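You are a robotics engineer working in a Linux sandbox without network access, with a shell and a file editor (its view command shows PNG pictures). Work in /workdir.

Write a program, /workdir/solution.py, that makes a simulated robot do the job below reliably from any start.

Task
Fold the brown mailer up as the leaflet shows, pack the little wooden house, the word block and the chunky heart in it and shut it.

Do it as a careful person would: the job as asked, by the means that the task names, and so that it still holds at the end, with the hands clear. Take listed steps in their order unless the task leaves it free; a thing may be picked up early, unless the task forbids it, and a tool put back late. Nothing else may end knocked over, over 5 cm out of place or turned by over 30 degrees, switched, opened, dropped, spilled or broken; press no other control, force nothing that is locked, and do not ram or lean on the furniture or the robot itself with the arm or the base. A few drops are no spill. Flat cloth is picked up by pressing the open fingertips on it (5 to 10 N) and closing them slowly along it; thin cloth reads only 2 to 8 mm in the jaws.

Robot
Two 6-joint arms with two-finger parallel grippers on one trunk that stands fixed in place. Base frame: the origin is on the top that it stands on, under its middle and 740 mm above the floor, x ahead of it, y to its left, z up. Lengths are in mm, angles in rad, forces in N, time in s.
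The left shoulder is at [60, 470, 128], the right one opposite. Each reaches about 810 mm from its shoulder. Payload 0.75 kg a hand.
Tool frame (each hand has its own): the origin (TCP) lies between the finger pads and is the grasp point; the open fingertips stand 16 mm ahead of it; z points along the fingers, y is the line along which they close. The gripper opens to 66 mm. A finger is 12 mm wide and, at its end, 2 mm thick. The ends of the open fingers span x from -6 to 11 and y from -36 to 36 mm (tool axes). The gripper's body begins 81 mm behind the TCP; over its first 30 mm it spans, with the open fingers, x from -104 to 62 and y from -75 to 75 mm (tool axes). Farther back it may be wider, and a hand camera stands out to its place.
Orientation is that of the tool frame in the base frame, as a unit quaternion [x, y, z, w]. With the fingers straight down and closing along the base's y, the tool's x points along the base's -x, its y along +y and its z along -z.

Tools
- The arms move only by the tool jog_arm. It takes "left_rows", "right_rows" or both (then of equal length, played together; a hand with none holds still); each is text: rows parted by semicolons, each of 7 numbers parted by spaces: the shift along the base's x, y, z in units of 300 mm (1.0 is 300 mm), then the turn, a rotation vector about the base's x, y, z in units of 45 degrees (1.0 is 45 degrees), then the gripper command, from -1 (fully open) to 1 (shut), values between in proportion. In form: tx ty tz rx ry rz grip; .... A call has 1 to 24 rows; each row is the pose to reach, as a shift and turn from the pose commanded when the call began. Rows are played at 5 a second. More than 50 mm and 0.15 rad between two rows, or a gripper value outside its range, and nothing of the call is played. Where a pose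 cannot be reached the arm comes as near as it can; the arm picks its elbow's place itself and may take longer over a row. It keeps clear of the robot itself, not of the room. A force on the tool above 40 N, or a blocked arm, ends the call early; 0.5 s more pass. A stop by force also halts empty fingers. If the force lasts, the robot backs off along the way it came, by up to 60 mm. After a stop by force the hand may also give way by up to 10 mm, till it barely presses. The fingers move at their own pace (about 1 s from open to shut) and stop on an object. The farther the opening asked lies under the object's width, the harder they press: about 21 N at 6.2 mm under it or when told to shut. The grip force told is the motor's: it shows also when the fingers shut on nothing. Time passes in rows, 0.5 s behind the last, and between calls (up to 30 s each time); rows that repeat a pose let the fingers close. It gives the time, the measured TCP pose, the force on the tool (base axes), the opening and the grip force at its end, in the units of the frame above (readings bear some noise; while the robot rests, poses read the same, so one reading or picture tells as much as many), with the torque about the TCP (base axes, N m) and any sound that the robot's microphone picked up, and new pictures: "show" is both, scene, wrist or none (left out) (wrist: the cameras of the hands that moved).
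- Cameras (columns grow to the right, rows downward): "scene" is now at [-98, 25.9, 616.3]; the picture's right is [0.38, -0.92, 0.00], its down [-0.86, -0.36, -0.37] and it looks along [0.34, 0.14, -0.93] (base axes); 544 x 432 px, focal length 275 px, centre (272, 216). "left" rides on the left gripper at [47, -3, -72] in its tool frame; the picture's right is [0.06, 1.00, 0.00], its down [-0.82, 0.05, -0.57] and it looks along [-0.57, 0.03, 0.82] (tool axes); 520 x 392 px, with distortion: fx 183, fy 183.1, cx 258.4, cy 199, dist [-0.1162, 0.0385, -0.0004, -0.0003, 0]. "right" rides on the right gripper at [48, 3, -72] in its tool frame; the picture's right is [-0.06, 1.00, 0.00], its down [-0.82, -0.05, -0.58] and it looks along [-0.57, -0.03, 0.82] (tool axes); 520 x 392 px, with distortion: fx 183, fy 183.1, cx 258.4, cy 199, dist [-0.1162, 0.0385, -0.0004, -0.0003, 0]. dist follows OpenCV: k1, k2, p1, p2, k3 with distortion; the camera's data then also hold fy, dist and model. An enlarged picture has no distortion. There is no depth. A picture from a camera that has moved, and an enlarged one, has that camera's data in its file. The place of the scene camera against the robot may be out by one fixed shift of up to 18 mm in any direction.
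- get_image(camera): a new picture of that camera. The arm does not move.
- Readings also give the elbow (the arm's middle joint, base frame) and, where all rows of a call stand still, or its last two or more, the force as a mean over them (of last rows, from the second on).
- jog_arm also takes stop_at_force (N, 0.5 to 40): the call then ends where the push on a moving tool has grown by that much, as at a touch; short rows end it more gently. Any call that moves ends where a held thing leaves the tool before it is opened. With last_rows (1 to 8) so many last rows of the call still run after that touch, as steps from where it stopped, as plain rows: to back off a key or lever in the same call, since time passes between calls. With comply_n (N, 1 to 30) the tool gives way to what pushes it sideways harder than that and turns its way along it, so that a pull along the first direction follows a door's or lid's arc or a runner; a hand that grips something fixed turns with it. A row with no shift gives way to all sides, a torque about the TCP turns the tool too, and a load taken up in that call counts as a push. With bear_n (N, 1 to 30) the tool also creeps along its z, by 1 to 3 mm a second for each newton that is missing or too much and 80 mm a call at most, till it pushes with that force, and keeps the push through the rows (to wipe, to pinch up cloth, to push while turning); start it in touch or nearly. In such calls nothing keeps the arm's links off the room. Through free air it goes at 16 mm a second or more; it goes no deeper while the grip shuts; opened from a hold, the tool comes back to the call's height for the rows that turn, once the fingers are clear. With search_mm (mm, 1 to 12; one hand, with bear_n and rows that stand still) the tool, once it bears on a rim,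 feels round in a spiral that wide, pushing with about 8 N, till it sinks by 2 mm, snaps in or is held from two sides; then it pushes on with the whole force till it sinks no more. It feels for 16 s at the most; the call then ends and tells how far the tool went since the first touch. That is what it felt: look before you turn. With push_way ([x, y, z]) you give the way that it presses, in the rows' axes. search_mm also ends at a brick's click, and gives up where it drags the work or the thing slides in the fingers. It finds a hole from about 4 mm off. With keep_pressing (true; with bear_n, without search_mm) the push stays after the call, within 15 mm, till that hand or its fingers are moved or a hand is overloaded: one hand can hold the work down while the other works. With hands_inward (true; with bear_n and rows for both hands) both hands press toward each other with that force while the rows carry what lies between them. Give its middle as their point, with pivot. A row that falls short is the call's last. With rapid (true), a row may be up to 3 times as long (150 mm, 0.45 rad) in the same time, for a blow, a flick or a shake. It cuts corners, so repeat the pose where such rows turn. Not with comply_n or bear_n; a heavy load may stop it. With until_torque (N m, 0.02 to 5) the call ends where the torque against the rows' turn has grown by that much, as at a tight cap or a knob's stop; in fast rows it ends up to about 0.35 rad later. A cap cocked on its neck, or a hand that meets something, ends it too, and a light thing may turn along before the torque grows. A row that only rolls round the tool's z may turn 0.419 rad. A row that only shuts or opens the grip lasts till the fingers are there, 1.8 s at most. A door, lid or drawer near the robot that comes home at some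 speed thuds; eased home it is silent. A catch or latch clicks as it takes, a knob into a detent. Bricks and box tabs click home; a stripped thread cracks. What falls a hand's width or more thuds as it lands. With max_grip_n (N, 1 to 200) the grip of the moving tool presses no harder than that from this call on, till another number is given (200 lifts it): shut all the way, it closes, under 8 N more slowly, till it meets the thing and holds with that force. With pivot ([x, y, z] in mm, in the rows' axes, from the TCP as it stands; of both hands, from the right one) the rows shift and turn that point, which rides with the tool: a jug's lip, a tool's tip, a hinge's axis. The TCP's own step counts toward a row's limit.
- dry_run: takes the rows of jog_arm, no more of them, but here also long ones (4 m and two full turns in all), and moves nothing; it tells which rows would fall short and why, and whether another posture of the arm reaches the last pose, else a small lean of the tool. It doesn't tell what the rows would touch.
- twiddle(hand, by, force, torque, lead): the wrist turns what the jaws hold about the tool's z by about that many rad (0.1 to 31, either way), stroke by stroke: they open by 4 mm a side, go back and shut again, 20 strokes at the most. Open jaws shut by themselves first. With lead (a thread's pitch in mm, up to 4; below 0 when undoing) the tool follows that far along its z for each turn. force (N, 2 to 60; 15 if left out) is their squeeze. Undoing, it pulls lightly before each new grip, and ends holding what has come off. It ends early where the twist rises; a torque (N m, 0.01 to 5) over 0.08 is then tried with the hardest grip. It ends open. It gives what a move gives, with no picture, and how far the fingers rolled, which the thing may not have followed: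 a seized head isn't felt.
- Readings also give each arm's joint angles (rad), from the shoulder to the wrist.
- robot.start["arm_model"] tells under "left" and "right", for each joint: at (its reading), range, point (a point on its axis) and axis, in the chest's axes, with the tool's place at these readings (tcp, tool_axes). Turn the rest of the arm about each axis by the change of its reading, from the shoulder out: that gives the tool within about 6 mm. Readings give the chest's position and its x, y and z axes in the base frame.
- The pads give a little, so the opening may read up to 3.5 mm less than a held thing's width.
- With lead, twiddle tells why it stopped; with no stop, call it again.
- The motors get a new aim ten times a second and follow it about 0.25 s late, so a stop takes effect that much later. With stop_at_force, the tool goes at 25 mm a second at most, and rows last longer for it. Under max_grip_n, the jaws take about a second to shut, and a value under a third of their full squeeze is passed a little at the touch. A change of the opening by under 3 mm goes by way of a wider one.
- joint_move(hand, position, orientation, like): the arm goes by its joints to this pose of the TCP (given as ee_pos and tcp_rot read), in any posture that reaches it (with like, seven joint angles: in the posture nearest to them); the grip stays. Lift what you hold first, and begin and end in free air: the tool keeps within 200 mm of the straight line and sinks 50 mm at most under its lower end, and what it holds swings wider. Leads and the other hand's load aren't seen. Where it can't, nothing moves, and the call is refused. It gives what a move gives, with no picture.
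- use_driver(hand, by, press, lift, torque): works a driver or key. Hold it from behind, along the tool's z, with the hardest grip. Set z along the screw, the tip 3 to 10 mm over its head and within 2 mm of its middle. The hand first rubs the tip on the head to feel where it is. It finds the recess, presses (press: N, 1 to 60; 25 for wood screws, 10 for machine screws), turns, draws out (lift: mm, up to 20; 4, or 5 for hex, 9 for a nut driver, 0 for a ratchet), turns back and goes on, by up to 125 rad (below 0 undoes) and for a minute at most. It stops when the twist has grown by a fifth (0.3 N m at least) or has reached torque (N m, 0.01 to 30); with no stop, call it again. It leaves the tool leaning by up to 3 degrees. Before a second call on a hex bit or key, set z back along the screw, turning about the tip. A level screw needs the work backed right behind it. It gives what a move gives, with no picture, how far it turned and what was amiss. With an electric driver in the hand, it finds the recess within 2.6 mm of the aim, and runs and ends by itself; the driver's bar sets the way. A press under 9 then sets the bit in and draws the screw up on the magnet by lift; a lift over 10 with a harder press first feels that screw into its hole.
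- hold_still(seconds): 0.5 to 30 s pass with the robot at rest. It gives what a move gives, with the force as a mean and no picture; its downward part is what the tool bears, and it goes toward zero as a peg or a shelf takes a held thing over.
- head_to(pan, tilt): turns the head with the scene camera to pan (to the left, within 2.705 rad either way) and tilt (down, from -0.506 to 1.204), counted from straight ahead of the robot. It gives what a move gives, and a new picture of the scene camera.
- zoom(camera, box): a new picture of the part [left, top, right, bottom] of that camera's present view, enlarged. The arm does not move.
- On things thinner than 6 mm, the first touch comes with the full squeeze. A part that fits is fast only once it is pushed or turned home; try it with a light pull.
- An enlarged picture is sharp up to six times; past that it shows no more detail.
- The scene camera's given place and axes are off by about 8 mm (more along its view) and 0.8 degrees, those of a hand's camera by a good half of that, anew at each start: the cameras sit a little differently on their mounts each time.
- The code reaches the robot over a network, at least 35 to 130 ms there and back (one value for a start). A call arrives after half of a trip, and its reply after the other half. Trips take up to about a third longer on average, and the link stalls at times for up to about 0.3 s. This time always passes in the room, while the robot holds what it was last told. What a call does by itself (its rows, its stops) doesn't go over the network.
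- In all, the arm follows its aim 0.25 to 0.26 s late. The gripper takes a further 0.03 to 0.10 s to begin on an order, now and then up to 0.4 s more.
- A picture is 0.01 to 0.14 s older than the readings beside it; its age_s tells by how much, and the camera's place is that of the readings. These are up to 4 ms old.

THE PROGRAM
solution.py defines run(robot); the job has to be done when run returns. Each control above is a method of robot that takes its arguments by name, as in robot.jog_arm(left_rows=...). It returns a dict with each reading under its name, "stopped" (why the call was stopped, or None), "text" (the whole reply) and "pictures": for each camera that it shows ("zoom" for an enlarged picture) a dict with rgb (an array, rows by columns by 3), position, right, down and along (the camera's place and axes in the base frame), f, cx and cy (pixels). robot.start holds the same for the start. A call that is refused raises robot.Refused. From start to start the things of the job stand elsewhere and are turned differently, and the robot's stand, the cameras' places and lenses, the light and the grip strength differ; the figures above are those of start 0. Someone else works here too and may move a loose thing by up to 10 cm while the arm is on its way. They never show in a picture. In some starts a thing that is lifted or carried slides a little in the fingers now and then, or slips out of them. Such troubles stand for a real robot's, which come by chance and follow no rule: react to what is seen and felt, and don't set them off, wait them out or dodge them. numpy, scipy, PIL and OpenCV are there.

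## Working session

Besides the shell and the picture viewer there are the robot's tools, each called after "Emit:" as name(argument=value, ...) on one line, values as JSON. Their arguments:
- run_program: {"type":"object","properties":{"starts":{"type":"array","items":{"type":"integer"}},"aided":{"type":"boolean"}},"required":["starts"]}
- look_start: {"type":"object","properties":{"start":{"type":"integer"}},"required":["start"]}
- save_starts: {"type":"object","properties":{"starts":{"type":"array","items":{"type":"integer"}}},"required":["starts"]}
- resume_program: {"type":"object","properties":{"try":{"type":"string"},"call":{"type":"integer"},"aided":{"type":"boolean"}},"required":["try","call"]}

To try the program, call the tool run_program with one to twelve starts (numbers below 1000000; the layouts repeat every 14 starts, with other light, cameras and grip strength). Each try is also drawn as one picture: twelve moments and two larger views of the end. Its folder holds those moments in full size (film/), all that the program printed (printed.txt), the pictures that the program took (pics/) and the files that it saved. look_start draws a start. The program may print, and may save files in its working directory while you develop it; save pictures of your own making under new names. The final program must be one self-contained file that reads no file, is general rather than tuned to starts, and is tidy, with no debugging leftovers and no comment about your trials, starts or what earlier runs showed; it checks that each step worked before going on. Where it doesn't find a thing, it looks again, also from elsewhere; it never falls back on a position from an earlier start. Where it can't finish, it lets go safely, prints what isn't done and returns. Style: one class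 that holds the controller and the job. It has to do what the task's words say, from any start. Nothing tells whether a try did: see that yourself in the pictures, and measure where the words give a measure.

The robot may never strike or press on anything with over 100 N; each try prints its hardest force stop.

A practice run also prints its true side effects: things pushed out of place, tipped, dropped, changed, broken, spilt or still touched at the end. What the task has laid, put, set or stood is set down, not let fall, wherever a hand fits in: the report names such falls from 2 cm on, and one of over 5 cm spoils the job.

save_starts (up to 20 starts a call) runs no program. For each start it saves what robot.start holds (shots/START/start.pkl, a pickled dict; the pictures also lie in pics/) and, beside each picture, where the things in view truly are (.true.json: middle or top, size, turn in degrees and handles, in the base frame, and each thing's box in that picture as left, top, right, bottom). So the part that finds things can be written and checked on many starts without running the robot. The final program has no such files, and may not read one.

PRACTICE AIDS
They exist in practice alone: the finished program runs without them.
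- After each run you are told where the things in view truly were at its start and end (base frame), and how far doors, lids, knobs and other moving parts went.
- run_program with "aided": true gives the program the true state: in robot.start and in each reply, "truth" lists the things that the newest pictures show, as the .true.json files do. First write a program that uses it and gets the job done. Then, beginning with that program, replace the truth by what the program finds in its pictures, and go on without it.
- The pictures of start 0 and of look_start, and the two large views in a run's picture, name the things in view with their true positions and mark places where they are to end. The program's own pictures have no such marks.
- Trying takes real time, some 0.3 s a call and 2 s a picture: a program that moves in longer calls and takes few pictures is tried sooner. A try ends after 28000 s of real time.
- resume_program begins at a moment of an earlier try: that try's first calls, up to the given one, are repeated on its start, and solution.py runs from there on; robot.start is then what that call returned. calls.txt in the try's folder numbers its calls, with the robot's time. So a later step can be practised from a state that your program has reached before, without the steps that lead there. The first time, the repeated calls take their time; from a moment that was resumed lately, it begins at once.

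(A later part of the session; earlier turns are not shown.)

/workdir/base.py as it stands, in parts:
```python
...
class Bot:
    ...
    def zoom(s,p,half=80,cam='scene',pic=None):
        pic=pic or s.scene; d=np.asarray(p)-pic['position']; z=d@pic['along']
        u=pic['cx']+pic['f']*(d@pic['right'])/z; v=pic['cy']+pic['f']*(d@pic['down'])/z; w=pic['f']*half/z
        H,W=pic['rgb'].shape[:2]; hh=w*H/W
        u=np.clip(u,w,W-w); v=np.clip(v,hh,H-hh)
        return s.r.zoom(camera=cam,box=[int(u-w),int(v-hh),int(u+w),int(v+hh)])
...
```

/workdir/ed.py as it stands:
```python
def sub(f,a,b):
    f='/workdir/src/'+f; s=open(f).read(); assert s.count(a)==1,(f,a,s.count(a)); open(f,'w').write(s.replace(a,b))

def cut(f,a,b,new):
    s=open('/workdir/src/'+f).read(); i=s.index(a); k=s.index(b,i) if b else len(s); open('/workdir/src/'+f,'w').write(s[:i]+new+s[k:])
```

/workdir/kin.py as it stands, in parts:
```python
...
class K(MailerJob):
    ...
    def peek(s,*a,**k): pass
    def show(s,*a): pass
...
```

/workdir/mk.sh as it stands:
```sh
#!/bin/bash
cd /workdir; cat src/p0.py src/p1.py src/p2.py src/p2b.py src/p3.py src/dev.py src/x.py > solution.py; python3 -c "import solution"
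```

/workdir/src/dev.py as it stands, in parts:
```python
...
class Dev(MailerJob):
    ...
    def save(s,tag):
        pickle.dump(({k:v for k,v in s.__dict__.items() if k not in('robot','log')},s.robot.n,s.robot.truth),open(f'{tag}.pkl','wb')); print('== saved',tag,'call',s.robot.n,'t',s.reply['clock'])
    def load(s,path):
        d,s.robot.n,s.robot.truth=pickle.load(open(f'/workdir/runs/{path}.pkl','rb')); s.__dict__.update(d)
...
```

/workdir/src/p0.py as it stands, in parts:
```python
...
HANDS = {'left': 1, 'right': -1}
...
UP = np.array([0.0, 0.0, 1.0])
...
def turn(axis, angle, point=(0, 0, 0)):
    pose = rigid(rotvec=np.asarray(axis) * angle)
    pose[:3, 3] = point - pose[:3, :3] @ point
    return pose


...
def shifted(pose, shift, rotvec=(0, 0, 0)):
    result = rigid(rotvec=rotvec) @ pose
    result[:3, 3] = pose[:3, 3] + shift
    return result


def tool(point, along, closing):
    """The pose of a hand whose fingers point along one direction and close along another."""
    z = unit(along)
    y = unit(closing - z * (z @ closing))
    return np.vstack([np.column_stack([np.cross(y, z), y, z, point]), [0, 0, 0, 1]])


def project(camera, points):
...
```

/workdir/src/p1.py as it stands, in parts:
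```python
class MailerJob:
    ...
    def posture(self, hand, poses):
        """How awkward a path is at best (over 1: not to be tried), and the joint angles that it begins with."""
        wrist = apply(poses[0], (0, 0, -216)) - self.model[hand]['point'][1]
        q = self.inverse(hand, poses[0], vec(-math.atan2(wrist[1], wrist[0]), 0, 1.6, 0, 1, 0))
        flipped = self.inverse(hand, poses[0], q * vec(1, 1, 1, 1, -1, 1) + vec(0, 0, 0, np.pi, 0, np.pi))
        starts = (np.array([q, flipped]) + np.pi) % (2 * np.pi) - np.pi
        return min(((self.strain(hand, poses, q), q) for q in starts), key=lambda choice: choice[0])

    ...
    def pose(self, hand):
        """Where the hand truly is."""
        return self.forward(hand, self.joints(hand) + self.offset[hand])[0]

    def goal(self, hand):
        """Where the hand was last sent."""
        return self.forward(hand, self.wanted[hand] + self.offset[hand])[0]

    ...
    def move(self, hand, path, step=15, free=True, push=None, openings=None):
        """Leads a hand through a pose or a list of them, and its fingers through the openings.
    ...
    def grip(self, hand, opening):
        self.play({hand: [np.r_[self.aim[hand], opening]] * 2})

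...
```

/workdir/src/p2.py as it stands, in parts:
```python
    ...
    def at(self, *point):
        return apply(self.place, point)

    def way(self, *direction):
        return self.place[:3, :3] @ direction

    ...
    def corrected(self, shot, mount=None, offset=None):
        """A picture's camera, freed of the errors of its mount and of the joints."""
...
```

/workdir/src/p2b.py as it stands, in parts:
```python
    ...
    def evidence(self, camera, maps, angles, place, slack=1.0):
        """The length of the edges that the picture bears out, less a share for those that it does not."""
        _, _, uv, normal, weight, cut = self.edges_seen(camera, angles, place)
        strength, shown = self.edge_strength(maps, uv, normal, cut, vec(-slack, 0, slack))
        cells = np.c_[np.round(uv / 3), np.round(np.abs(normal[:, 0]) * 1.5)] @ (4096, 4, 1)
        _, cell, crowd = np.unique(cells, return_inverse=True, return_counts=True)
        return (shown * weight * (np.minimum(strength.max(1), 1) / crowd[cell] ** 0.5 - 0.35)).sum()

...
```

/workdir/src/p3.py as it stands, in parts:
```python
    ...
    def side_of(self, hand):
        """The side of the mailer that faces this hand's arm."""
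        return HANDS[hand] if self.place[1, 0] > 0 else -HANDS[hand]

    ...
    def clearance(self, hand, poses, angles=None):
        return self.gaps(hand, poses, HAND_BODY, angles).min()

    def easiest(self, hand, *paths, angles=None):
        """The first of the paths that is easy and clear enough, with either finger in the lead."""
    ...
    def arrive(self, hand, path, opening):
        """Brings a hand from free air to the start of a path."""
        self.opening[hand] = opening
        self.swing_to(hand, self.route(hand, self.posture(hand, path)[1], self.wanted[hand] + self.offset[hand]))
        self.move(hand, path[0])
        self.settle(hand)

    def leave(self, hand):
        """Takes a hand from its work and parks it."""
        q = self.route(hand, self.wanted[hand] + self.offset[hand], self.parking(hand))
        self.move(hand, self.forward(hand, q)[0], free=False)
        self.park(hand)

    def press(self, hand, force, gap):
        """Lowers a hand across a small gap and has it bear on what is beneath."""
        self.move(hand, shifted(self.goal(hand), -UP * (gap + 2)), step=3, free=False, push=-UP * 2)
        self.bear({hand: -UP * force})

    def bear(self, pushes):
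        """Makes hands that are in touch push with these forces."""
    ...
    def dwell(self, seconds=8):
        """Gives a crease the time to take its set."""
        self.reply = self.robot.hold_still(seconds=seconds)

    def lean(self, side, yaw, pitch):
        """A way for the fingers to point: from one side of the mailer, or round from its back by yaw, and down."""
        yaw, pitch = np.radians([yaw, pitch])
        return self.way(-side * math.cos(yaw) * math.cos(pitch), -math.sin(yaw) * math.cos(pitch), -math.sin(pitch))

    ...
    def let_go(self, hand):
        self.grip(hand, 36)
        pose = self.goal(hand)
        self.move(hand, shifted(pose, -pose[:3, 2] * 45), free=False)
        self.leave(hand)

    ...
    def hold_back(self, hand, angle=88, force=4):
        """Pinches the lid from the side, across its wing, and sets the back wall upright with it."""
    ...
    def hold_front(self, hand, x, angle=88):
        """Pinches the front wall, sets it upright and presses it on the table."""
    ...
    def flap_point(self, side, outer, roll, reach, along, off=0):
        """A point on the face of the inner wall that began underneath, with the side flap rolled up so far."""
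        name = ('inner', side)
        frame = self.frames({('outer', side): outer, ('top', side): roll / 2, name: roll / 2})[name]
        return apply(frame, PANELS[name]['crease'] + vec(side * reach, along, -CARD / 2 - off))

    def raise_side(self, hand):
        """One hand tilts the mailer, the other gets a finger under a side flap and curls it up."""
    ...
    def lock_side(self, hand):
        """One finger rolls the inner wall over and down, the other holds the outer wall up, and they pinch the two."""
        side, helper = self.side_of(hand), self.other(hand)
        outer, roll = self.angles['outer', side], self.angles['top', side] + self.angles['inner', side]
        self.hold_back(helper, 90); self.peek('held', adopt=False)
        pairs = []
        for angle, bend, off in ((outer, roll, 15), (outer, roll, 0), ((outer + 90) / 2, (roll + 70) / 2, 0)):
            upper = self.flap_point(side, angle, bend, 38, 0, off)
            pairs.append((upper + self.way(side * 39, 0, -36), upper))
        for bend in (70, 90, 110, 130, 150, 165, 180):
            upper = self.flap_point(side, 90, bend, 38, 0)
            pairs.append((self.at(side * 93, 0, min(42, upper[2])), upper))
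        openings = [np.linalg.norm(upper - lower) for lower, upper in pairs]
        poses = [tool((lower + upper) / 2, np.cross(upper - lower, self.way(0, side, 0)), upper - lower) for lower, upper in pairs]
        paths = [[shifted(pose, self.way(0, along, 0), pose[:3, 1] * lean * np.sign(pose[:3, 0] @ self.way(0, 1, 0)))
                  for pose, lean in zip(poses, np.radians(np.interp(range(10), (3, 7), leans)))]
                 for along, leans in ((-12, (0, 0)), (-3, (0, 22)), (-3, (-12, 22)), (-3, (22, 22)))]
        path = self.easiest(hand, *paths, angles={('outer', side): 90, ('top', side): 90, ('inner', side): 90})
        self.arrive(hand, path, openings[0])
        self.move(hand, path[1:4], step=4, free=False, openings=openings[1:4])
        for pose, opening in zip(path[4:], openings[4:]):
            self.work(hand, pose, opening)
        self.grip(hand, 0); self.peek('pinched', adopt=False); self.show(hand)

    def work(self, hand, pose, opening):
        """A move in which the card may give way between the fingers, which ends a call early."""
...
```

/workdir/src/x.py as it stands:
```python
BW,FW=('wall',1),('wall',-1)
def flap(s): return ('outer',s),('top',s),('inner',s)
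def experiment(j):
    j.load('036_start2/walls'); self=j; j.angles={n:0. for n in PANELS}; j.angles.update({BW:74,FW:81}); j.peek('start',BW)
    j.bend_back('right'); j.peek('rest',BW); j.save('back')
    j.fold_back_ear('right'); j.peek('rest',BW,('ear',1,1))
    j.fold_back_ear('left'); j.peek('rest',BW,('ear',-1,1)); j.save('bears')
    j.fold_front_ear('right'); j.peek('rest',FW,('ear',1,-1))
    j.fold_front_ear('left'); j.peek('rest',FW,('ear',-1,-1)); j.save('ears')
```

```bash
cd /workdir && cat > t.py <<'EOF'
from kin import *
def mk(self,side,along,leans,dx=39,dz=-36):
    outer,roll=54,45; pairs=[]
    for angle, bend, off in ((outer, roll, 15), (outer, roll, 0), ((outer + 90) / 2, (roll + 70) / 2, 0)):
        upper = self.flap_point(side, angle, bend, 38, 0, off); pairs.append((upper + self.way(side * dx, 0, dz), upper))
    for bend in (70, 90, 110, 130, 150, 165, 180):
        upper = self.flap_point(side, 90, bend, 38, 0); pairs.append((self.at(side * 93, 0, min(42, upper[2])), upper))
    poses = [tool((lower + upper) / 2, np.cross(upper - lower, self.way(0, side, 0)), upper - lower) for lower, upper in pairs]
    return [shifted(pose, self.way(0, along, 0), pose[:3, 1] * lean * np.sign(pose[:3, 0] @ self.way(0, 1, 0))) for pose, lean in zip(poses, np.radians(np.interp(range(10), (3, 7), leans)))]
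for h in HANDS:
  for x,y,yaw in ((205,-30,-90),(200,-70,-90),(235,-30,-90),(205,10,-90),(205,-30,-105)):
    j=K(x,y,yaw,FW=81,BW=90); s=j.side_of(h); j.angles.update({('outer',s):90,('top',s):90,('inner',s):90}); out=[]
    for l1 in (5,35):
      for l0 in (-25,-12,0,12,25,38,50):
        P=mk(j,s,-12 if l1<20 else 4,(l0,l1))
        for flip in (0,1):
            Q=[p@turn(UP,np.pi*flip) for p in P]; back=Q[-1][:3,0]@j.way(0,1,0)<0
            c=j.clearance(h,Q)
            if c>3:
                st=j.posture(h,Q)[0]
                if st<1: out.append(f"{'B' if back else 'F'}{l0},{l1}:{st:.1f}/{c:.0f}")
    print(h,x,y,yaw,' '.join(out))
EOF
python3 t.py
```

```text
left 205 -30 -90 F25,5:0.5/18 F38,5:0.6/18 B0,35:0.5/3 F25,35:0.7/14 B25,35:0.7/14 F38,35:0.8/14 B38,35:0.5/14 F50,35:0.9/14 B50,35:0.6/14
left 200 -70 -90 F25,5:0.6/18 B0,35:0.6/3 B25,35:0.6/14 B38,35:0.6/14
left 235 -30 -90 F25,5:0.8/18 F38,5:0.4/18 F50,5:0.6/18 B0,35:0.4/3 F25,35:1.0/14 B25,35:1.0/14 F38,35:0.4/14 B38,35:0.4/14 F50,35:0.4/14 B50,35:0.4/14
left 205 10 -90 F25,5:0.6/18 F38,5:0.3/18 F50,5:0.5/18 B0,35:0.4/3 F25,35:0.8/14 B25,35:0.8/14 F38,35:0.4/14 B38,35:0.4/14 F50,35:0.4/14 B50,35:0.4/14
left 205 -30 -105 F38,5:0.5/18 F50,5:0.4/18 B0,35:0.3/3 B12,35:0.5/4 F38,35:0.6/14 B38,35:0.6/14 F50,35:0.4/14 B50,35:0.4/14
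right 205 -30 -90 F38,5:0.3/18 B0,35:0.4/3 F38,35:0.3/14 B50,35:0.4/14
right 200 -70 -90 F50,5:0.4/18 B0,35:0.4/3 B50,35:0.4/14
right 235 -30 -90 F38,5:0.3/18 B0,35:0.4/3 B12,35:1.0/4 B38,35:0.4/14 F38,35:0.3/14 F50,35:0.3/14
right 205 10 -90 F25,5:0.6/18 F38,5:0.4/18 B0,35:0.5/3 B25,35:0.7/14 F25,35:0.7/14 F38,35:0.6/14 B50,35:0.5/14
right 205 -30 -105 F38,5:0.5/18 B25,35:0.5/14 B38,35:0.5/14 F38,35:0.7/14 B50,35:0.6/14 F50,35:0.8/14
```

```bash
cd /workdir && cat > e_.py <<'EOF'
from ed import sub,cut
sub('p3.py',"((-12, (0, 0)), (-3, (0, 22)), (-3, (-12, 22)), (-3, (22, 22)))","((-10, (38, 10)), (-10, (50, 10)), (-10, (25, 10)), (4, (50, 35)), (4, (0, 35)))")
EOF
python3 e_.py; ./mk.sh
```

```text
(no output)
```

Emit:
resume_program(try="036_start2", call=198, aided=true)

```text
start 2: the program ran to its end; ended at 976 s after 149 calls; force stops 0; side effects: none; picture: runs/037_start2/film.png
truly, at the start (base frame, mm): brown mailer middle [222.0, -42.0, 2.0], turned 91.0 degrees; little wooden house middle [217.0, 343.0, 13.0], turned -102.0 degrees; brown mailer inside top [218.0, -42.0, 3.0], turned 91.0 degrees; word block middle [209.0, 264.0, 13.0], turned 169.0 degrees; chunky heart middle [225.0, 424.0, 13.0], turned -178.0 degrees; brown mailer front wall middle [303.0, -41.0, 2.0], turned to 0.0 degrees (shut 90.0, open 0.0); brown mailer right front ear middle [300.0, 70.0, 2.0], turned to -0.0 degrees (shut 90.0, open 0.0); brown mailer right outer wall middle [221.0, 78.0, 2.0], turned to -0.0 degrees (shut 90.0, open 0.0); brown mailer right wall top middle [220.0, 110.0, 2.0], turned to 0.0 degrees (shut 90.0, open 0.0); brown mailer right inner wall middle [220.0, 141.0, 2.0], turned to 0.0 degrees (shut 90.0, open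 0.0); brown mailer left front ear middle [303.0, -151.0, 2.0], turned to -0.0 degrees (shut 90.0, open 0.0); brown mailer back wall middle [141.0, -43.0, 2.0], turned to -0.0 degrees (shut 90.0, open 0.0); brown mailer right back ear middle [141.0, 68.0, 2.0], turned to 0.0 degrees (shut 90.0, open 0.0); brown mailer left outer wall middle [224.0, -161.0, 2.0], turned to -0.0 degrees (shut 90.0, open 0.0); brown mailer left wall top middle [224.0, -193.0, 2.0], turned to 0.0 degrees (shut 90.0, open 0.0); brown mailer left back ear middle [144.0, -153.0, 2.0], turned to 0.0 degrees (shut 90.0, open 0.0)
truly, at the end (base frame, mm): brown mailer middle [199.0, -22.0, 2.0], turned -80.0 degrees; little wooden house middle [217.0, 343.0, 13.0], turned -102.0 degrees; brown mailer inside top [203.0, -21.0, 3.0], turned -80.0 degrees; word block middle [209.0, 264.0, 13.0], turned 169.0 degrees; chunky heart middle [225.0, 424.0, 13.0], turned -178.0 degrees; order tray middle [217.0, 343.0, 8.0], turned 174.0 degrees; brown mailer right inner wall middle [230.0, -202.0, 2.0], turned to 0.4 degrees (shut 90.0, open 0.0); brown mailer right lid wing middle [280.0, -110.0, 109.0], turned to 0.9 degrees (shut 90.0, open 0.0); brown mailer right wall top middle [225.0, -171.0, 2.0], turned to 0.4 degrees (shut 90.0, open 0.0); brown mailer left lid wing middle [248.0, 88.0, 109.0], turned to -4.7 degrees (shut 90.0, open 0.0); brown mailer left inner wall middle [169.0, 158.0, 2.0], turned to 0.6 degrees (shut 90.0, open 0.0); brown mailer right outer wall middle [220.0, -140.0, 2.0], turned to 0.0 degrees (shut 90.0, open 0.0); brown mailer right back ear middle [247.0, -103.0, 31.0], turned to 87.8 degrees (shut 90.0, open 0.0); brown mailer right front ear middle [181.0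, -116.0, 32.0], turned to 84.5 degrees (shut 90.0, open 0.0); brown mailer left wall top middle [174.0, 127.0, 2.0], turned to 0.5 degrees (shut 90.0, open 0.0); brown mailer left back ear middle [217.0, 71.0, 31.0], turned to 86.3 degrees (shut 90.0, open 0.0)
truly, parts that move: brown mailer front wall turns from 90 (shut) to 0 (open) degrees: 0 at the start, 0 to 136.7 on the way, 81.5 at the end; brown mailer right front ear turns from 90 (shut) to 0 (open) degrees: -0 at the start, -4 to 143 on the way, 84.5 at the end; brown mailer right outer wall turns from 90 (shut) to 0 (open) degrees: -0 at the start, -0 to 0.2 on the way, 0 at the end; brown mailer right wall top turns from 90 (shut) to 0 (open) degrees: 0 at the start, 0 to 1.2 on the way, 0.4 at the end; brown mailer right inner wall turns from 90 (shut) to 0 (open) degrees: 0 at the start, 0 to 0.8 on the way, 0.4 at the end; brown mailer left front ear turns from 90 (shut) to 0 (open) degrees: -0 at the start, -4 to 146.1 on the way, 86.5 at the end; brown mailer back wall turns from 90 (shut) to 0 (open) degrees: -0 at the start, -0 to 143.5 on the way, 83.1 at the end; brown mailer right back ear turns from 90 (shut) to 0 (open) degrees: 0 at the start, -16.3 to 148.4 on the way, 87.8 at the end
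#199 start: moved [-1.8 -4.5] 3.8 SEEN 0.94 BW=74 FW=80 | ERR [0.  0.1] -0.5 
    easiest left 1.1/23 1.1/23 *1.0/28 1.1/21 2.2/13 2.1/13 2.1/19 2.2/17
    route left 9.00/37:o-@0 9.00/37:o-@0 9.00/26:o-@0 9.00/37:o-@0 8.67/31:o-@0 3.65/33:o-@0 9.00/27:o-@0 9.00/22:o-@0 9.00/37:o-@0
    easiest right 9.0/34 9.0/34 *1.2/34 1.2/28
#214 behind: moved [1.8 0.3] 0.2 TRUE BW=98 FW=81 w-=-5
#218 over: moved [ 1.4 -3.2] -1.2 TRUE BW=144 FW=81 e+b=-16 e-b=-16 w-=-5
    route left 9.00/35:o-@0 9.00/35:o-@0 9.00/23:o-@0 9.00/35:o-@0 7.30/29:o-@0 3.11/31:o-@0 9.00/25:o-@0 9.00/19:o-@0 9.00/35:o-@0
#230 rest: moved [-5.4 -2.1] -2.5 SEEN 0.95 BW=83 FW=80 w-=-4 | ERR [-0.1  0.2] 0.5 
== saved back call 230 t 614.6
    easiest left 0.3/5:i-@2 *0.2/12
#240 held: moved [-0.3 -3.5] -0.6 TRUE BW=81 FW=81 e-b=-3 lid=4 w-=-5
    easiest right 9.0/10:w+@2 9.0/10:w+@2 *0.6/1:tuck@10 9.0/6:w+@1
#246 half: moved [-1.5 -5.6] -1.5 TRUE BW=82 e+b=42 e-b=-3 lid=3 w-=-4
#252 ear: moved [-0.5 -3.8] -0.4 TRUE BW=82 FW=81 e+b=148 e-b=-3 w-=-4
#264 rest: moved [-0.4 -3.8] -0.5 SEEN 0.95 BW=83 FW=80 e+b=88 w-=-4 | ERR [-0.2 -0.1] -0.0 
    easiest right *0.2/11 0.2/5:i+@2
#271 held: moved [-0.9 -0.8] -0.9 TRUE BW=83 FW=81 e+b=88 w-=-4
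    easiest left 9.0/10 9.0/10 *0.7/1:tuck@10 9.0/5:w-@1
#279 half: moved [ 1.4 -4. ] 0.9 TRUE BW=85 e+b=88 e-b=41 w-=-4
#284 ear: moved [ 0.8 -1.8] -0.8 TRUE BW=85 FW=81 e+b=88 e-b=146 w-=-4
#294 rest: moved [ 0.6 -2. ] -1.0 SEEN 0.95 BW=85 FW=80 e+b=88 e-b=87 w-=-4 | ERR [ 0.2 -0.2] 0.2 
== saved bears call 294 t 819.2
    easiest left *1.0/17 1.0/28 1.2/31 1.3/37 1.2/43 1.9/44
    route left 0.97/8:w-@12 0.97/49:FW@0 1.19/49:FW@0 0.97/48:FW@0 0.99/39:FW@0 0.95/34:FW@0 6.17/35:FW@0 1.63/49:FW@0 0.96/49:FW@0
#303 held: moved [-1.5  0.4] -0.1 TRUE BW=84 FW=83 e+b=88 e-b=86 w-=-5
    easiest right 0.2/9:hand@10 0.2/-8:tuck@10 0.3/5:w+@7 9.0/0:hand@10 *0.3/20 0.3/-6:lid@10
#309 ear: moved [-4.2  2.5] 0.9 TRUE BW=84 FW=83 e+b=88 e+f=143 e-b=86
#319 rest: moved [-4.8  2.7] 0.8 SEEN 0.95 BW=84 FW=80 e+b=88 e+f=85 e-b=87 w-=-4 | ERR [-0.2 -0.3] -0.1 
    easiest right 0.6/28 *0.6/17
#331 held: moved [1.8 2.3] 0.5 TRUE BW=83 FW=83 e+b=88 e+f=84 e-b=86
    easiest left 0.7/10:hand@10 0.3/-9:w-@10 0.4/-0:hand@10 9.0/9:w-@8 *0.5/20 0.3/-10:w-@10
#337 ear: moved [1.5 3.4] -0.1 TRUE BW=83 FW=84 e+b=88 e+f=84 e-b=86 e-f=146 w-=-5
#347 rest: moved [1.2 3. ] 0.1 SEEN 0.94 BW=84 FW=81 e+b=88 e+f=85 e-b=87 e-f=87 w-=-4 | ERR [0.5 0.1] -0.3 
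== saved ears call 347 t 975.6
```

```bash
cd /workdir; cat > e_.py <<'EOF'
from ed import sub,cut
sub('p3.py',"        self.hold_back(helper, 90); self.peek('held', adopt=False)","        self.hold_front(helper, -side * 45, 90); self.peek('held', adopt=False)")
sub('p3.py',"""            self.work(hand, pose, opening)
""","""            self.work(hand, pose, opening); self.peek('roll', adopt=False); self.show(hand)
""")
EOF
python3 e_.py; cat > src/x.py <<'EOF'
BW,FW=('wall',1),('wall',-1)
def flap(s): return ('outer',s),('top',s),('inner',s)
def experiment(j):
    j.load('037_start2/ears'); self=j
    j.raise_side('right'); j.peek('rest',*flap(1)); j.save('curled')
    j.lock_side('right'); j.save('pinched')
    for f in (10,20,30):
        j.bear({'right':-UP*f}); j.dwell(3); j.peek(f'press{f}',adopt=False); j.show('right')
    j.bear({'right':-UP*3})
    j.grip('right',50); j.dwell(2); j.peek('open',adopt=False)
EOF
./mk.sh
```

```text
(no output)
```

Emit:
resume_program(try="037_start2", call=347, aided=true)

```text
start 2: the program ran to its end; ended at 1150 s after 74 calls; force stops 0; side effects: mailer front is still touched; picture: runs/038_start2/film.png
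truly, at the start (base frame, mm): brown mailer middle [222.0, -42.0, 2.0], turned 91.0 degrees; little wooden house middle [217.0, 343.0, 13.0], turned -102.0 degrees; brown mailer inside top [218.0, -42.0, 3.0], turned 91.0 degrees; word block middle [209.0, 264.0, 13.0], turned 169.0 degrees; chunky heart middle [225.0, 424.0, 13.0], turned -178.0 degrees; brown mailer front wall middle [303.0, -41.0, 2.0], turned to 0.0 degrees (shut 90.0, open 0.0); brown mailer right front ear middle [300.0, 70.0, 2.0], turned to -0.0 degrees (shut 90.0, open 0.0); brown mailer right outer wall middle [221.0, 78.0, 2.0], turned to -0.0 degrees (shut 90.0, open 0.0); brown mailer right wall top middle [220.0, 110.0, 2.0], turned to 0.0 degrees (shut 90.0, open 0.0); brown mailer right inner wall middle [220.0, 141.0, 2.0], turned to 0.0 degrees (shut 90.0, open 0.0); brown mailer left front ear middle [303.0, -151.0, 2.0], turned to -0.0 degrees (shut 90.0, open 0.0); brown mailer back wall middle [141.0, -43.0, 2.0], turned to -0.0 degrees (shut 90.0, open 0.0); brown mailer right back ear middle [141.0, 68.0, 2.0], turned to 0.0 degrees (shut 90.0, open 0.0); brown mailer left outer wall middle [224.0, -161.0, 2.0], turned to -0.0 degrees (shut 90.0, open 0.0); brown mailer left wall top middle [224.0, -193.0, 2.0], turned to 0.0 degrees (shut 90.0, open 0.0); brown mailer left back ear middle [144.0, -153.0, 2.0], turned to 0.0 degrees (shut 90.0, open 0.0)
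truly, at the end (base frame, mm): brown mailer middle [202.0, -14.0, 2.0], turned -81.0 degrees; little wooden house middle [217.0, 343.0, 13.0], turned -102.0 degrees; brown mailer inside top [206.0, -14.0, 4.0], turned -81.0 degrees; word block middle [209.0, 264.0, 13.0], turned 169.0 degrees; chunky heart middle [225.0, 424.0, 13.0], turned -178.0 degrees; brown mailer right front ear middle [186.0, -106.0, 29.0], turned to 89.5 degrees (shut 90.0, open 0.0); brown mailer right inner wall middle [215.0, -97.0, 32.0], turned to 102.4 degrees (shut 90.0, open 0.0); brown mailer right outer wall middle [216.0, -104.0, 30.0], turned to 89.6 degrees (shut 90.0, open 0.0); brown mailer right wall top middle [216.0, -101.0, 59.0], turned to 76.7 degrees (shut 90.0, open 0.0); brown mailer left front ear middle [158.0, 68.0, 30.0], turned to 87.5 degrees (shut 90.0, open 0.0); brown mailer right back ear middle [247.0, -96.0, 30.0], turned to 89.4 degrees (shut 90.0, open 0.0); brown mailer front wall middle [149.0, -23.0, 30.0], turned to 88.5 degrees (shut 90.0, open 0.0); brown mailer left back ear middle [219.0, 78.0, 31.0], turned to 86.2 degrees (shut 90.0, open 0.0); brown mailer left outer wall middle [183.0, 104.0, 3.0], turned to 0.7 degrees (shut 90.0, open 0.0); brown mailer right lid wing middle [278.0, -104.0, 110.0], turned to 0.8 degrees (shut 90.0, open 0.0); brown mailer back wall middle [256.0, -6.0, 31.0], turned to 85.2 degrees (shut 90.0, open 0.0)
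truly, parts that move: brown mailer front wall turns from 90 (shut) to 0 (open) degrees: 0 at the start, 0 to 89 on the way, 88.5 at the end; brown mailer right front ear turns from 90 (shut) to 0 (open) degrees: -0 at the start, -1.2 to 144.1 on the way, 89.5 at the end; brown mailer right outer wall turns from 90 (shut) to 0 (open) degrees: -0 at the start, -0 to 92.6 on the way, 89.6 at the end; brown mailer right wall top turns from 90 (shut) to 0 (open) degrees: 0 at the start, 0 to 97.8 on the way, 76.7 at the end; brown mailer right inner wall turns from 90 (shut) to 0 (open) degrees: 0 at the start, 0 to 110 on the way, 102.4 at the end; brown mailer left front ear turns from 90 (shut) to 0 (open) degrees: -0 at the start, -1.2 to 148 on the way, 87.5 at the end; brown mailer back wall turns from 90 (shut) to 0 (open) degrees: -0 at the start, -0 to 143.5 on the way, 85.2 at the end; brown mailer right back ear turns from 90 (shut) to 0 (open) degrees: 0 at the start, -16.3 to 147.4 on the way, 89.4 at the end
.00/43:i+@0 9.00/43:i+@0 9.00/43:i+@0 9.00/42:i+@0 9.00/36:i+@0
#395 roll: moved [-5.3  1.9] -0.2 TRUE BW=82 FW=89 e+b=90 e+f=90 e-b=86 e-f=88 i+=12 o+=90 t+=72
    r tip [68.8 -9.8 54.9] err [-1.7  0.2  1.5] F [ 3.2 -3.2  2.2] w 50.4 q [ 82   1 132 -64  23 -48]
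#397 roll: moved [-5.3  1.9] -0.2 TRUE BW=84 FW=89 e+b=90 e+f=90 e-b=86 e-f=88 i+=14 o+=90 t+=89
    r tip [ 68.4 -10.7  48.4] err [-2.7 -0.7  2. ] F [ 3.3 -0.7  2.3] w 45.1 q [ 80   6 120 -31  37 -88]
#399 roll: moved [-5.5  1.9] -0.4 TRUE BW=85 FW=89 e+b=90 e+f=90 e-b=86 e-f=88 i+=30 o+=90 t+=96
    r tip [ 70.9 -10.9  40.3] err [-2.9 -0.9  2.2] F [ 3.8 -1.3  1.2] w 38.3 q [  78   12  111  -20   50 -102]
#401 roll: moved [-5.5  1.9] -0.4 TRUE BW=86 FW=89 e+b=90 e+f=90 e-b=86 e-f=88 i+=51 o+=90 t+=98
    r tip [ 75.  -12.3  29.2] err [-3.5 -2.3  1. ] F [ 4.5 -3.1  0.8] w 29.1 q [  75   14  109  -11   51 -111]
   >> 402 stopped in row 2 (right hand): the held thing left the tool; the commanded pose is now the measured one
   STOP 402 stopped in row 2 (right hand): the held thing left the tool; the commanded pose is now the measured one
#404 roll: moved [-5.5  1.9] -0.4 TRUE BW=86 FW=89 e+b=90 e+f=89 e-b=86 e-f=88 i+=63 o+=89 t+=98
    r tip [ 77.4 -11.9  26.2] err [-5.5 -1.9  3.1] F [-8.3  0.7  1.8] w 20.4 q [  74   13  110  -11   50 -111]
#406 roll: moved [-5.9  3. ] 0.2 TRUE BW=86 FW=89 e+b=89 e+f=89 e-b=86 e-f=88 i+=99 o+=90 t+=74
    r tip [ 79.1 -11.4  27.4] err [-8.7 -1.4  6.8] F [-6.3  0.5  0.2] w 16.3 q [  74   13  112  -12   48 -111]
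#408 pinched: moved [-5.6  3.5] -0.0 TRUE BW=85 FW=87 e+b=90 e+f=90 e-b=86 e-f=88 i+=110 o+=90 t+=70
    r tip [82.2 -9.9 28. ] err [-5.6  0.1  7.4] F [-3.5 -0.2 -2.1] w 8.6 q [  74   12  112  -12   49 -111]
== saved pinched call 408 t 1129.6
#411 press10: moved [-5.3  2.9] -0.5 TRUE BW=85 FW=88 e+b=90 e+f=90 e-b=86 e-f=88 i+=110 o+=90 t+=71
    r tip [ 82.4 -11.7  27.7] err [ 0.3 -1.8 -0.3] F [-2.3  2.   5. ] w 8.6 q [  74   12  112  -12   49 -111]
#414 press20: moved [-5.2  2.3] -0.7 TRUE BW=85 FW=88 e+b=90 e+f=90 e-b=86 e-f=88 i+=109 o+=90 t+=71
    r tip [ 82.8 -12.4  27.8] err [ 0.4 -0.7  0.1] F [-3.9  4.8 10.7] w 8.6 q [  74   12  112  -11   49 -111]
#417 press30: moved [-4.1  1.7] -1.0 TRUE BW=85 FW=88 e+b=90 e+f=90 e-b=86 e-f=88 i+=106 o+=90 t+=74
    r tip [ 83.5 -14.3  27.2] err [ 0.6 -1.9 -0.6] F [-8.6  5.9 15.9] w 8.6 q [  74   12  112  -11   49 -111]
#421 open: moved [-4.7  1.6] -0.7 TRUE BW=85 FW=88 e+b=89 e+f=90 e-b=86 e-f=88 i+=102 o+=90 t+=77
```

```bash
cd /workdir && grep -n -i -e click -e sound -e heard -e microph runs/038_start2/replies.txt | cut -c1-200 | head; head -22 runs/038_start2/printed.txt | cut -c1-200; grep -c . runs/038_start2/calls.txt; tail -3 runs/038_start2/calls.txt | cut -c1-200; grep -A22 -- '^--- 407 ' runs/038_start2/replies.txt | cut -c1-160 | tail -8; cat > src/x.py <<'EOF'
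BW,FW=('wall',1),('wall',-1)
def flap(s): return ('outer',s),('top',s),('inner',s)
def experiment(j):
    j.load('038_start2/pinched'); self=j
    j.grip('right',40); j.dwell(1); j.peek('open',adopt=False)
    j.angles.update(dict(zip(flap(1),(90,80,100))))
    j.let_go('right'); j.let_go('left'); j.peek('rest',BW,FW); j.dwell(20); j.peek('later',BW,FW);  j.save('side1')
    r=j.robot.zoom(camera='scene',box=[int(v) for v in np.r_[project(j.corrected(('scene',j.view,j.view)),j.at(75,0,25))-(36,28),project(j.corrected(('scene',j.view,j.view)),j.at(75,0,25))+(36,28)]])
EOF
./mk.sh
```

```text
    easiest right 0.3/7:tuck@8 *0.3/23
    easiest left *0.7/17 0.8/28 0.8/31 0.9/37 0.8/43 0.9/44
#354 tilted: moved [-1.9  2.8] 0.2 tilt7 TRUE BW=82 FW=78 e+b=87 e+f=85 e-b=86 e-f=88 o-=4 w-=-5
#358 under: moved [-2.6  2. ] 0.0 tilt7 TRUE BW=82 FW=78 e+b=87 e+f=85 e-b=86 e-f=88 o-=4
#362 down: moved [-0.4  2. ] 0.2 TRUE BW=82 FW=80 e+b=87 e+f=85 e-b=86 e-f=88 i+=4 o+=9 t+=5
#365 half: moved [-1.4  2. ] 0.2 TRUE BW=82 FW=80 e+b=87 e+f=86 e-b=86 e-f=88 i+=6 o+=77 t+=7
#368 curled: moved [-1.7  1.9] 0.3 TRUE BW=81 FW=79 e+b=105 e+f=101 e-b=86 e-f=88 i+=10 o+=92 t+=69
#378 rest: moved [-2.6  2. ] 0.3 SEEN 0.94 BW=82 FW=78 e+b=87 e+f=86 e-b=87 e-f=89 i+=15 o+=53 t+=26 w-=-4 | ERR [ 0.1 -0.3] -0.1 i+=14 t+=-13
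== saved curled call 378 t 1060.2
    easiest left *0.7/28 9.0/28 0.9/31 9.0/37 1.1/43 9.0/44
#388 held: moved [-3.2  1.6] -0.2 TRUE BW=81 FW=89 e+b=87 e+f=85 e-b=86 e-f=88 w-=-5
    easiest right 9.0/-2:w+@9 *0.4/15
    route right 4.94/36:i+@0 9.00/43:i+@0 9.00/42:i+@0 9.00/43:i+@0 9.00/43:i+@0 9.00/43:i+@0 9.00/43:i+@0 9.00/42:i+@0 9.00/36:i+@0
#395 roll: moved [-5.3  1.9] -0.2 TRUE BW=82 FW=89 e+b=90 e+f=90 e-b=86 e-f=88 i+=12 o+=90 t+=72
    r tip [68.8 -9.8 54.9] err [-1.7  0.2  1.5] F [ 3.2 -3.2  2.2] w 50.4 q [ 82   1 132 -64  23 -48]
#397 roll: moved [-5.3  1.9] -0.2 TRUE BW=84 FW=89 e+b=90 e+f=90 e-b=86 e-f=88 i+=14 o+=90 t+=89
    r tip [ 68.4 -10.7  48.4] err [-2.7 -0.7  2. ] F [ 3.3 -0.7  2.3] w 45.1 q [ 80   6 120 -31  37 -88]
#399 roll: moved [-5.5  1.9] -0.4 TRUE BW=85 FW=89 e+b=90 e+f=90 e-b=86 e-f=88 i+=30 o+=90 t+=96
    r tip [ 70.9 -10.9  40.3] err [-2.9 -0.9  2.2] F [ 3.8 -1.3  1.2] w 38.3 q [  78   12  111  -20   50 -102]
#401 roll: moved [-5.5  1.9] -0.4 TRUE BW=86 FW=89 e+b=90 e+f=90 e-b=86 e-f=88 i+=51 o+=90 t+=98
    r tip [ 75.  -12.3  29.2] err [-3.5 -2.3  1. ] F [ 4.5 -3.1  0.8] w 29.1 q [  75   14  109  -11   51 -111]
   >> 402 stopped in row 2 (right hand): the held thing left the tool; the commanded pose is now the measured one
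421
419 1147.6 s jog_arm
420 1150.2 s hold_still
421 1150.4 s zoom
right_wrist_torque: [0.06, 0.1, 0.04]
right_width: 8.6
right_grip_force: 23.6
right_joint angles: [1.293, 0.216, 0.0, 1.95, -0.204, 0.852, -1.937]
right_elbow: [93.6, -350.8, 408.4]
right joints allow a turn about the tool's z of: [4.887, -1.047]
chest position: [0.1, -0.1, 127.9]
chest axes: [[1.0, 0.0, 0.0], [0.0, 1.0, 0.0], [0.0, 0.0, 1.0]]
```

Emit:
resume_program(try="038_start2", call=408, aided=true)

```text
start 2: the program ran to its end; ended at 1184 s after 16 calls; force stops 0; side effects: none; picture: runs/039_start2/film.png
truly, at the start (base frame, mm): brown mailer middle [222.0, -42.0, 2.0], turned 91.0 degrees; little wooden house middle [217.0, 343.0, 13.0], turned -102.0 degrees; brown mailer inside top [218.0, -42.0, 3.0], turned 91.0 degrees; word block middle [209.0, 264.0, 13.0], turned 169.0 degrees; chunky heart middle [225.0, 424.0, 13.0], turned -178.0 degrees; brown mailer front wall middle [303.0, -41.0, 2.0], turned to 0.0 degrees (shut 90.0, open 0.0); brown mailer right front ear middle [300.0, 70.0, 2.0], turned to -0.0 degrees (shut 90.0, open 0.0); brown mailer right outer wall middle [221.0, 78.0, 2.0], turned to -0.0 degrees (shut 90.0, open 0.0); brown mailer right wall top middle [220.0, 110.0, 2.0], turned to 0.0 degrees (shut 90.0, open 0.0); brown mailer right inner wall middle [220.0, 141.0, 2.0], turned to 0.0 degrees (shut 90.0, open 0.0); brown mailer left front ear middle [303.0, -151.0, 2.0], turned to -0.0 degrees (shut 90.0, open 0.0); brown mailer back wall middle [141.0, -43.0, 2.0], turned to -0.0 degrees (shut 90.0, open 0.0); brown mailer right back ear middle [141.0, 68.0, 2.0], turned to 0.0 degrees (shut 90.0, open 0.0); brown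 mailer left outer wall middle [224.0, -161.0, 2.0], turned to -0.0 degrees (shut 90.0, open 0.0); brown mailer left wall top middle [224.0, -193.0, 2.0], turned to 0.0 degrees (shut 90.0, open 0.0); brown mailer left back ear middle [144.0, -153.0, 2.0], turned to 0.0 degrees (shut 90.0, open 0.0)
truly, at the end (base frame, mm): brown mailer middle [202.0, -14.0, 2.0], turned -80.0 degrees; little wooden house middle [217.0, 343.0, 13.0], turned -102.0 degrees; brown mailer inside top [206.0, -13.0, 3.0], turned -80.0 degrees; word block middle [209.0, 264.0, 13.0], turned 169.0 degrees; chunky heart middle [225.0, 424.0, 13.0], turned -178.0 degrees; order tray middle [217.0, 343.0, 8.0], turned 174.0 degrees; brown mailer right lid wing middle [280.0, -102.0, 110.0], turned to 0.8 degrees (shut 90.0, open 0.0); brown mailer right wall top middle [223.0, -137.0, 50.0], turned to 56.2 degrees (shut 90.0, open 0.0); brown mailer left lid wing middle [248.0, 95.0, 109.0], turned to -5.0 degrees (shut 90.0, open 0.0); brown mailer right inner wall middle [219.0, -110.0, 64.0], turned to 49.5 degrees (shut 90.0, open 0.0); brown mailer left inner wall middle [171.0, 166.0, 4.0], turned to 0.9 degrees (shut 90.0, open 0.0); brown mailer right outer wall middle [221.0, -121.0, 24.0], turned to 52.6 degrees (shut 90.0, open 0.0); brown mailer right back ear middle [249.0, -96.0, 31.0], turned to 86.7 degrees (shut 90.0, open 0.0); brown mailer right front ear middle [184.0, -108.0, 32.0], turned to 85.5 degrees (shut 90.0, open 0.0); brown mailer left wall top middle [177.0, 135.0, 2.0], turned to 1.1 degrees (shut 90.0, open 0.0); brown mailer left back ear middle [219.0, 79.0, 31.0], turned to 86.3 degrees (shut 90.0, open 0.0)
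truly, parts that move: brown mailer front wall turns from 90 (shut) to 0 (open) degrees: 0 at the start, 0 to 89.3 on the way, 81.5 at the end; brown mailer right front ear turns from 90 (shut) to 0 (open) degrees: -0 at the start, -0 to 103.9 on the way, 85.5 at the end; brown mailer right outer wall turns from 90 (shut) to 0 (open) degrees: -0 at the start, -0 to 92.6 on the way, 52.6 at the end; brown mailer right wall top turns from 90 (shut) to 0 (open) degrees: 0 at the start, 0 to 97.5 on the way, 56.2 at the end; brown mailer right inner wall turns from 90 (shut) to 0 (open) degrees: 0 at the start, 0 to 80.2 on the way, 49.5 at the end; brown mailer left front ear turns from 90 (shut) to 0 (open) degrees: -0 at the start, -0 to 87.8 on the way, 87.6 at the end; brown mailer back wall turns from 90 (shut) to 0 (open) degrees: -0 at the start, -0 to 85.8 on the way, 84.5 at the end; brown mailer right back ear turns from 90 (shut) to 0 (open) degrees: 0 at the start, 0 to 109.1 on the way, 86.7 at the end
#411 open: moved [-5.   2.4] 0.0 TRUE BW=85 FW=89 e+b=89 e+f=89 e-b=86 e-f=88 i+=76 o+=88 t+=75
#421 rest: moved [-5.1  1.8] 0.1 SEEN 0.85 BW=85 FW=80 e+b=84 e+f=86 e-b=87 e-f=89 i+=101 i-=5 o+=96 t+=82 w-=-5 | ERR [ 0.5 -0.2] -0.2 i+=52 i-=4 o+=44 t+=26
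#423 later: moved [-0.3 -0.4] 0.2 SEEN 0.86 BW=85 FW=80 e+b=81 e+f=86 e-b=87 e-f=89 i+=103 i-=4 o+=97 t+=84 w-=-5 | ERR [ 0.4 -0.1] -0.2 e+b=-6 i+=53 i-=4 o+=44 t+=28
== saved side1 call 423 t 1181.2
```

```bash
cd /workdir
cat > e_.py <<'EOF'
from ed import sub,cut
sub('p3.py',"""            self.work(hand, pose, opening); self.peek('roll', adopt=False); self.show(hand)
        self.grip(hand, 0); self.peek('pinched', adopt=False); self.show(hand)
""","""            self.work(hand, pose, opening)
        self.grip(hand, 0)
        self.work(hand, path[-1], 0); self.peek('pinched', adopt=False); self.show(hand)
        self.bear({hand: -UP * 15})
        self.grip(hand, 26); self.peek('open', adopt=False)
        self.angles.update({('outer', side): 90, ('top', side): 90, ('inner', side): 90})
        self.move(hand, shifted(self.goal(hand), UP * 60), free=False)

    def seat_side(self, hand, force=20):
        \"\"\"Presses the top of a side wall with the back of a finger, to drive its tabs home.\"\"\"
        side = self.side_of(hand)
        paths = [[tool(self.at(side * 77, -8, 68), self.lean(side, yaw, pitch), UP)] for yaw, pitch in ((-30, 48), (0, 48), (20, 48), (-45, 48))]
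        path = self.easiest(hand, *paths)
        self.arrive(hand, path, 0)
        self.press(hand, 8, 9); self.dwell(1); self.peek('seat', adopt=False); self.show(hand)
        self.bear({hand: -UP * force}); self.dwell(4); self.peek('seat', adopt=False); self.show(hand)
""")
EOF
python3 e_.py; cat > src/x.py <<'EOF'
BW,FW=('wall',1),('wall',-1)
def flap(s): return ('outer',s),('top',s),('inner',s)
def experiment(j):
    j.load('038_start2/curled'); self=j
    j.lock_side('right'); j.leave('right'); j.peek('left')
    j.seat_side('right'); j.leave('right'); j.peek('left',adopt=False)
    j.let_go('left'); j.peek('rest',BW,FW); j.dwell(20); j.peek('later',adopt=False);  j.save('side1')
    c=project(j.corrected(('scene',j.view,j.view)),j.at(75,0,25))
    r=j.robot.zoom(camera='scene',box=[int(v) for v in np.r_[c-(40,32),c+(40,32)]])
EOF
./mk.sh
```

```text
(no output)
```

Emit:
resume_program(try="038_start2", call=378, aided=true)

```text
start 2: the program ran to its end; ended at 1208 s after 54 calls; force stops 0; side effects: none; picture: runs/040_start2/film.png
truly, at the start (base frame, mm): brown mailer middle [222.0, -42.0, 2.0], turned 91.0 degrees; little wooden house middle [217.0, 343.0, 13.0], turned -102.0 degrees; brown mailer inside top [218.0, -42.0, 3.0], turned 91.0 degrees; word block middle [209.0, 264.0, 13.0], turned 169.0 degrees; chunky heart middle [225.0, 424.0, 13.0], turned -178.0 degrees; brown mailer front wall middle [303.0, -41.0, 2.0], turned to 0.0 degrees (shut 90.0, open 0.0); brown mailer right front ear middle [300.0, 70.0, 2.0], turned to -0.0 degrees (shut 90.0, open 0.0); brown mailer right outer wall middle [221.0, 78.0, 2.0], turned to -0.0 degrees (shut 90.0, open 0.0); brown mailer right wall top middle [220.0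, 110.0, 2.0], turned to 0.0 degrees (shut 90.0, open 0.0); brown mailer right inner wall middle [220.0, 141.0, 2.0], turned to 0.0 degrees (shut 90.0, open 0.0); brown mailer left front ear middle [303.0, -151.0, 2.0], turned to -0.0 degrees (shut 90.0, open 0.0); brown mailer back wall middle [141.0, -43.0, 2.0], turned to -0.0 degrees (shut 90.0, open 0.0); brown mailer right back ear middle [141.0, 68.0, 2.0], turned to 0.0 degrees (shut 90.0, open 0.0); brown mailer left outer wall middle [224.0, -161.0, 2.0], turned to -0.0 degrees (shut 90.0, open 0.0); brown mailer left wall top middle [224.0, -193.0, 2.0], turned to 0.0 degrees (shut 90.0, open 0.0); brown mailer left back ear middle [144.0, -153.0, 2.0], turned to 0.0 degrees (shut 90.0, open 0.0)
truly, at the end (base frame, mm): brown mailer middle [202.0, -14.0, 2.0], turned -80.0 degrees; little wooden house middle [217.0, 343.0, 13.0], turned -102.0 degrees; brown mailer inside top [205.0, -14.0, 3.0], turned -80.0 degrees; word block middle [209.0, 264.0, 13.0], turned 169.0 degrees; chunky heart middle [225.0, 424.0, 13.0], turned -178.0 degrees; order tray middle [217.0, 343.0, 8.0], turned 174.0 degrees; brown mailer right lid wing middle [280.0, -102.0, 110.0], turned to 0.8 degrees (shut 90.0, open 0.0); brown mailer right wall top middle [223.0, -137.0, 50.0], turned to 56.7 degrees (shut 90.0, open 0.0); brown mailer left lid wing middle [247.0, 95.0, 109.0], turned to -5.1 degrees (shut 90.0, open 0.0); brown mailer right inner wall middle [219.0, -112.0, 67.0], turned to 40.2 degrees (shut 90.0, open 0.0); brown mailer left inner wall middle [170.0, 166.0, 4.0], turned to 0.9 degrees (shut 90.0, open 0.0); brown mailer right outer wall middle [220.0, -121.0, 24.0], turned to 52.3 degrees (shut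 90.0, open 0.0); brown mailer right back ear middle [249.0, -97.0, 31.0], turned to 84.0 degrees (shut 90.0, open 0.0); brown mailer right front ear middle [184.0, -108.0, 32.0], turned to 85.5 degrees (shut 90.0, open 0.0); brown mailer left wall top middle [175.0, 135.0, 2.0], turned to 1.1 degrees (shut 90.0, open 0.0); brown mailer left back ear middle [218.0, 79.0, 31.0], turned to 86.2 degrees (shut 90.0, open 0.0)
truly, parts that move: brown mailer front wall turns from 90 (shut) to 0 (open) degrees: 0 at the start, 0 to 89.5 on the way, 81.5 at the end; brown mailer right front ear turns from 90 (shut) to 0 (open) degrees: -0 at the start, -0 to 103.9 on the way, 85.5 at the end; brown mailer right outer wall turns from 90 (shut) to 0 (open) degrees: -0 at the start, -0 to 92.6 on the way, 52.3 at the end; brown mailer right wall top turns from 90 (shut) to 0 (open) degrees: 0 at the start, 0 to 97.5 on the way, 56.7 at the end; brown mailer right inner wall turns from 90 (shut) to 0 (open) degrees: 0 at the start, 0 to 74.9 on the way, 40.2 at the end; brown mailer left front ear turns from 90 (shut) to 0 (open) degrees: -0 at the start, -0 to 87.8 on the way, 87.6 at the end; brown mailer back wall turns from 90 (shut) to 0 (open) degrees: -0 at the start, -0 to 86.4 on the way, 84.6 at the end; brown mailer right back ear turns from 90 (shut) to 0 (open) degrees: 0 at the start, 0 to 109.1 on the way, 84 at the end
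    easiest left *0.7/28 9.0/28 0.9/31 9.0/37 1.1/43 9.0/44
#390 held: moved [-2.6 -0.5] -0.2 TRUE BW=81 FW=89 e+b=87 e+f=86 e-b=86 e-f=88 w-=-5
    easiest right 9.0/-2:w+@9 *0.4/16
    route right 4.94/36:i+@0 9.00/43:i+@0 9.00/42:i+@0 9.00/43:i+@0 9.00/43:i+@0 9.00/43:i+@0 9.00/43:i+@0 9.00/42:i+@0 9.00/36:i+@0
   >> 399 stopped in row 2 (right hand): the held thing left the tool; the commanded pose is now the measured one
   STOP 399 stopped in row 2 (right hand): the held thing left the tool; the commanded pose is now the measured one
#404 pinched: moved [-4.4  1.1] -0.0 TRUE BW=86 FW=89 e+b=89 e+f=89 e-b=86 e-f=88 i+=72 o+=89 t+=91
    r tip [ 78.9 -10.   28. ] err [-8.9  0.   7.4] F [-9.   2.3  2.1] w 17.7 q [  74   13  111  -11   49 -111]
#407 open: moved [-4.4  0.7] -0.2 TRUE BW=86 FW=89 e+b=89 e+f=89 e-b=86 e-f=88 i+=70 o+=89 t+=90
#412 left: moved [-4.8  1.6] 0.3 SEEN 0.83 BW=84 FW=88 e+b=87 e+f=86 e-b=87 e-f=89 i+=92 o+=90 t+=92 w-=-4 | ERR [0.  0.1] 0.1 i+=51
    easiest right 1.6/49 1.6/49 0.3/16 *0.3/17
#418 seat: moved [-0.1 -0.4] -0.4 TRUE BW=85 FW=89 e+b=91 e+f=86 e-b=86 e-f=88 i+=54 o+=57 t+=64
    r tip [74.7 -7.7 61.4] err [ 0.1  0.3 -0.8] F [-3.3  3.1 11.3] w 0.0 q [  55    2  131 -113  -33  -13]
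#421 seat: moved [-0.1 -0.2] -0.4 TRUE BW=86 FW=89 e+b=88 e+f=86 e-b=86 e-f=88 i+=66 o+=56 t+=53
    r tip [76.6 -7.7 60.1] err [ 1.9 -0.  -1.3] F [-4.5  2.2 21.8] w 0.0 q [  55    2  131 -114  -33  -13]
#424 left: moved [-0.2 -0.3] -0.4 TRUE BW=85 FW=89 e+f=86 e-b=86 e-f=88 i+=40 w-=-5
#429 rest: moved [-0.2  0.3] -0.3 SEEN 0.89 BW=85 FW=80 e+b=92 e+f=86 e-b=87 e-f=89 i+=91 o+=90 t+=92 w-=-5 | ERR [-0.4 -0.2] 0.1 e+b=8 i+=51 o+=38 t+=35
#431 later: moved [-0.1  0.4] -0.1 TRUE e+b=84 e+f=86 e-b=86 i+=40 o+=52 t+=57 w-=-5
== saved side1 call 431 t 1208.0
```

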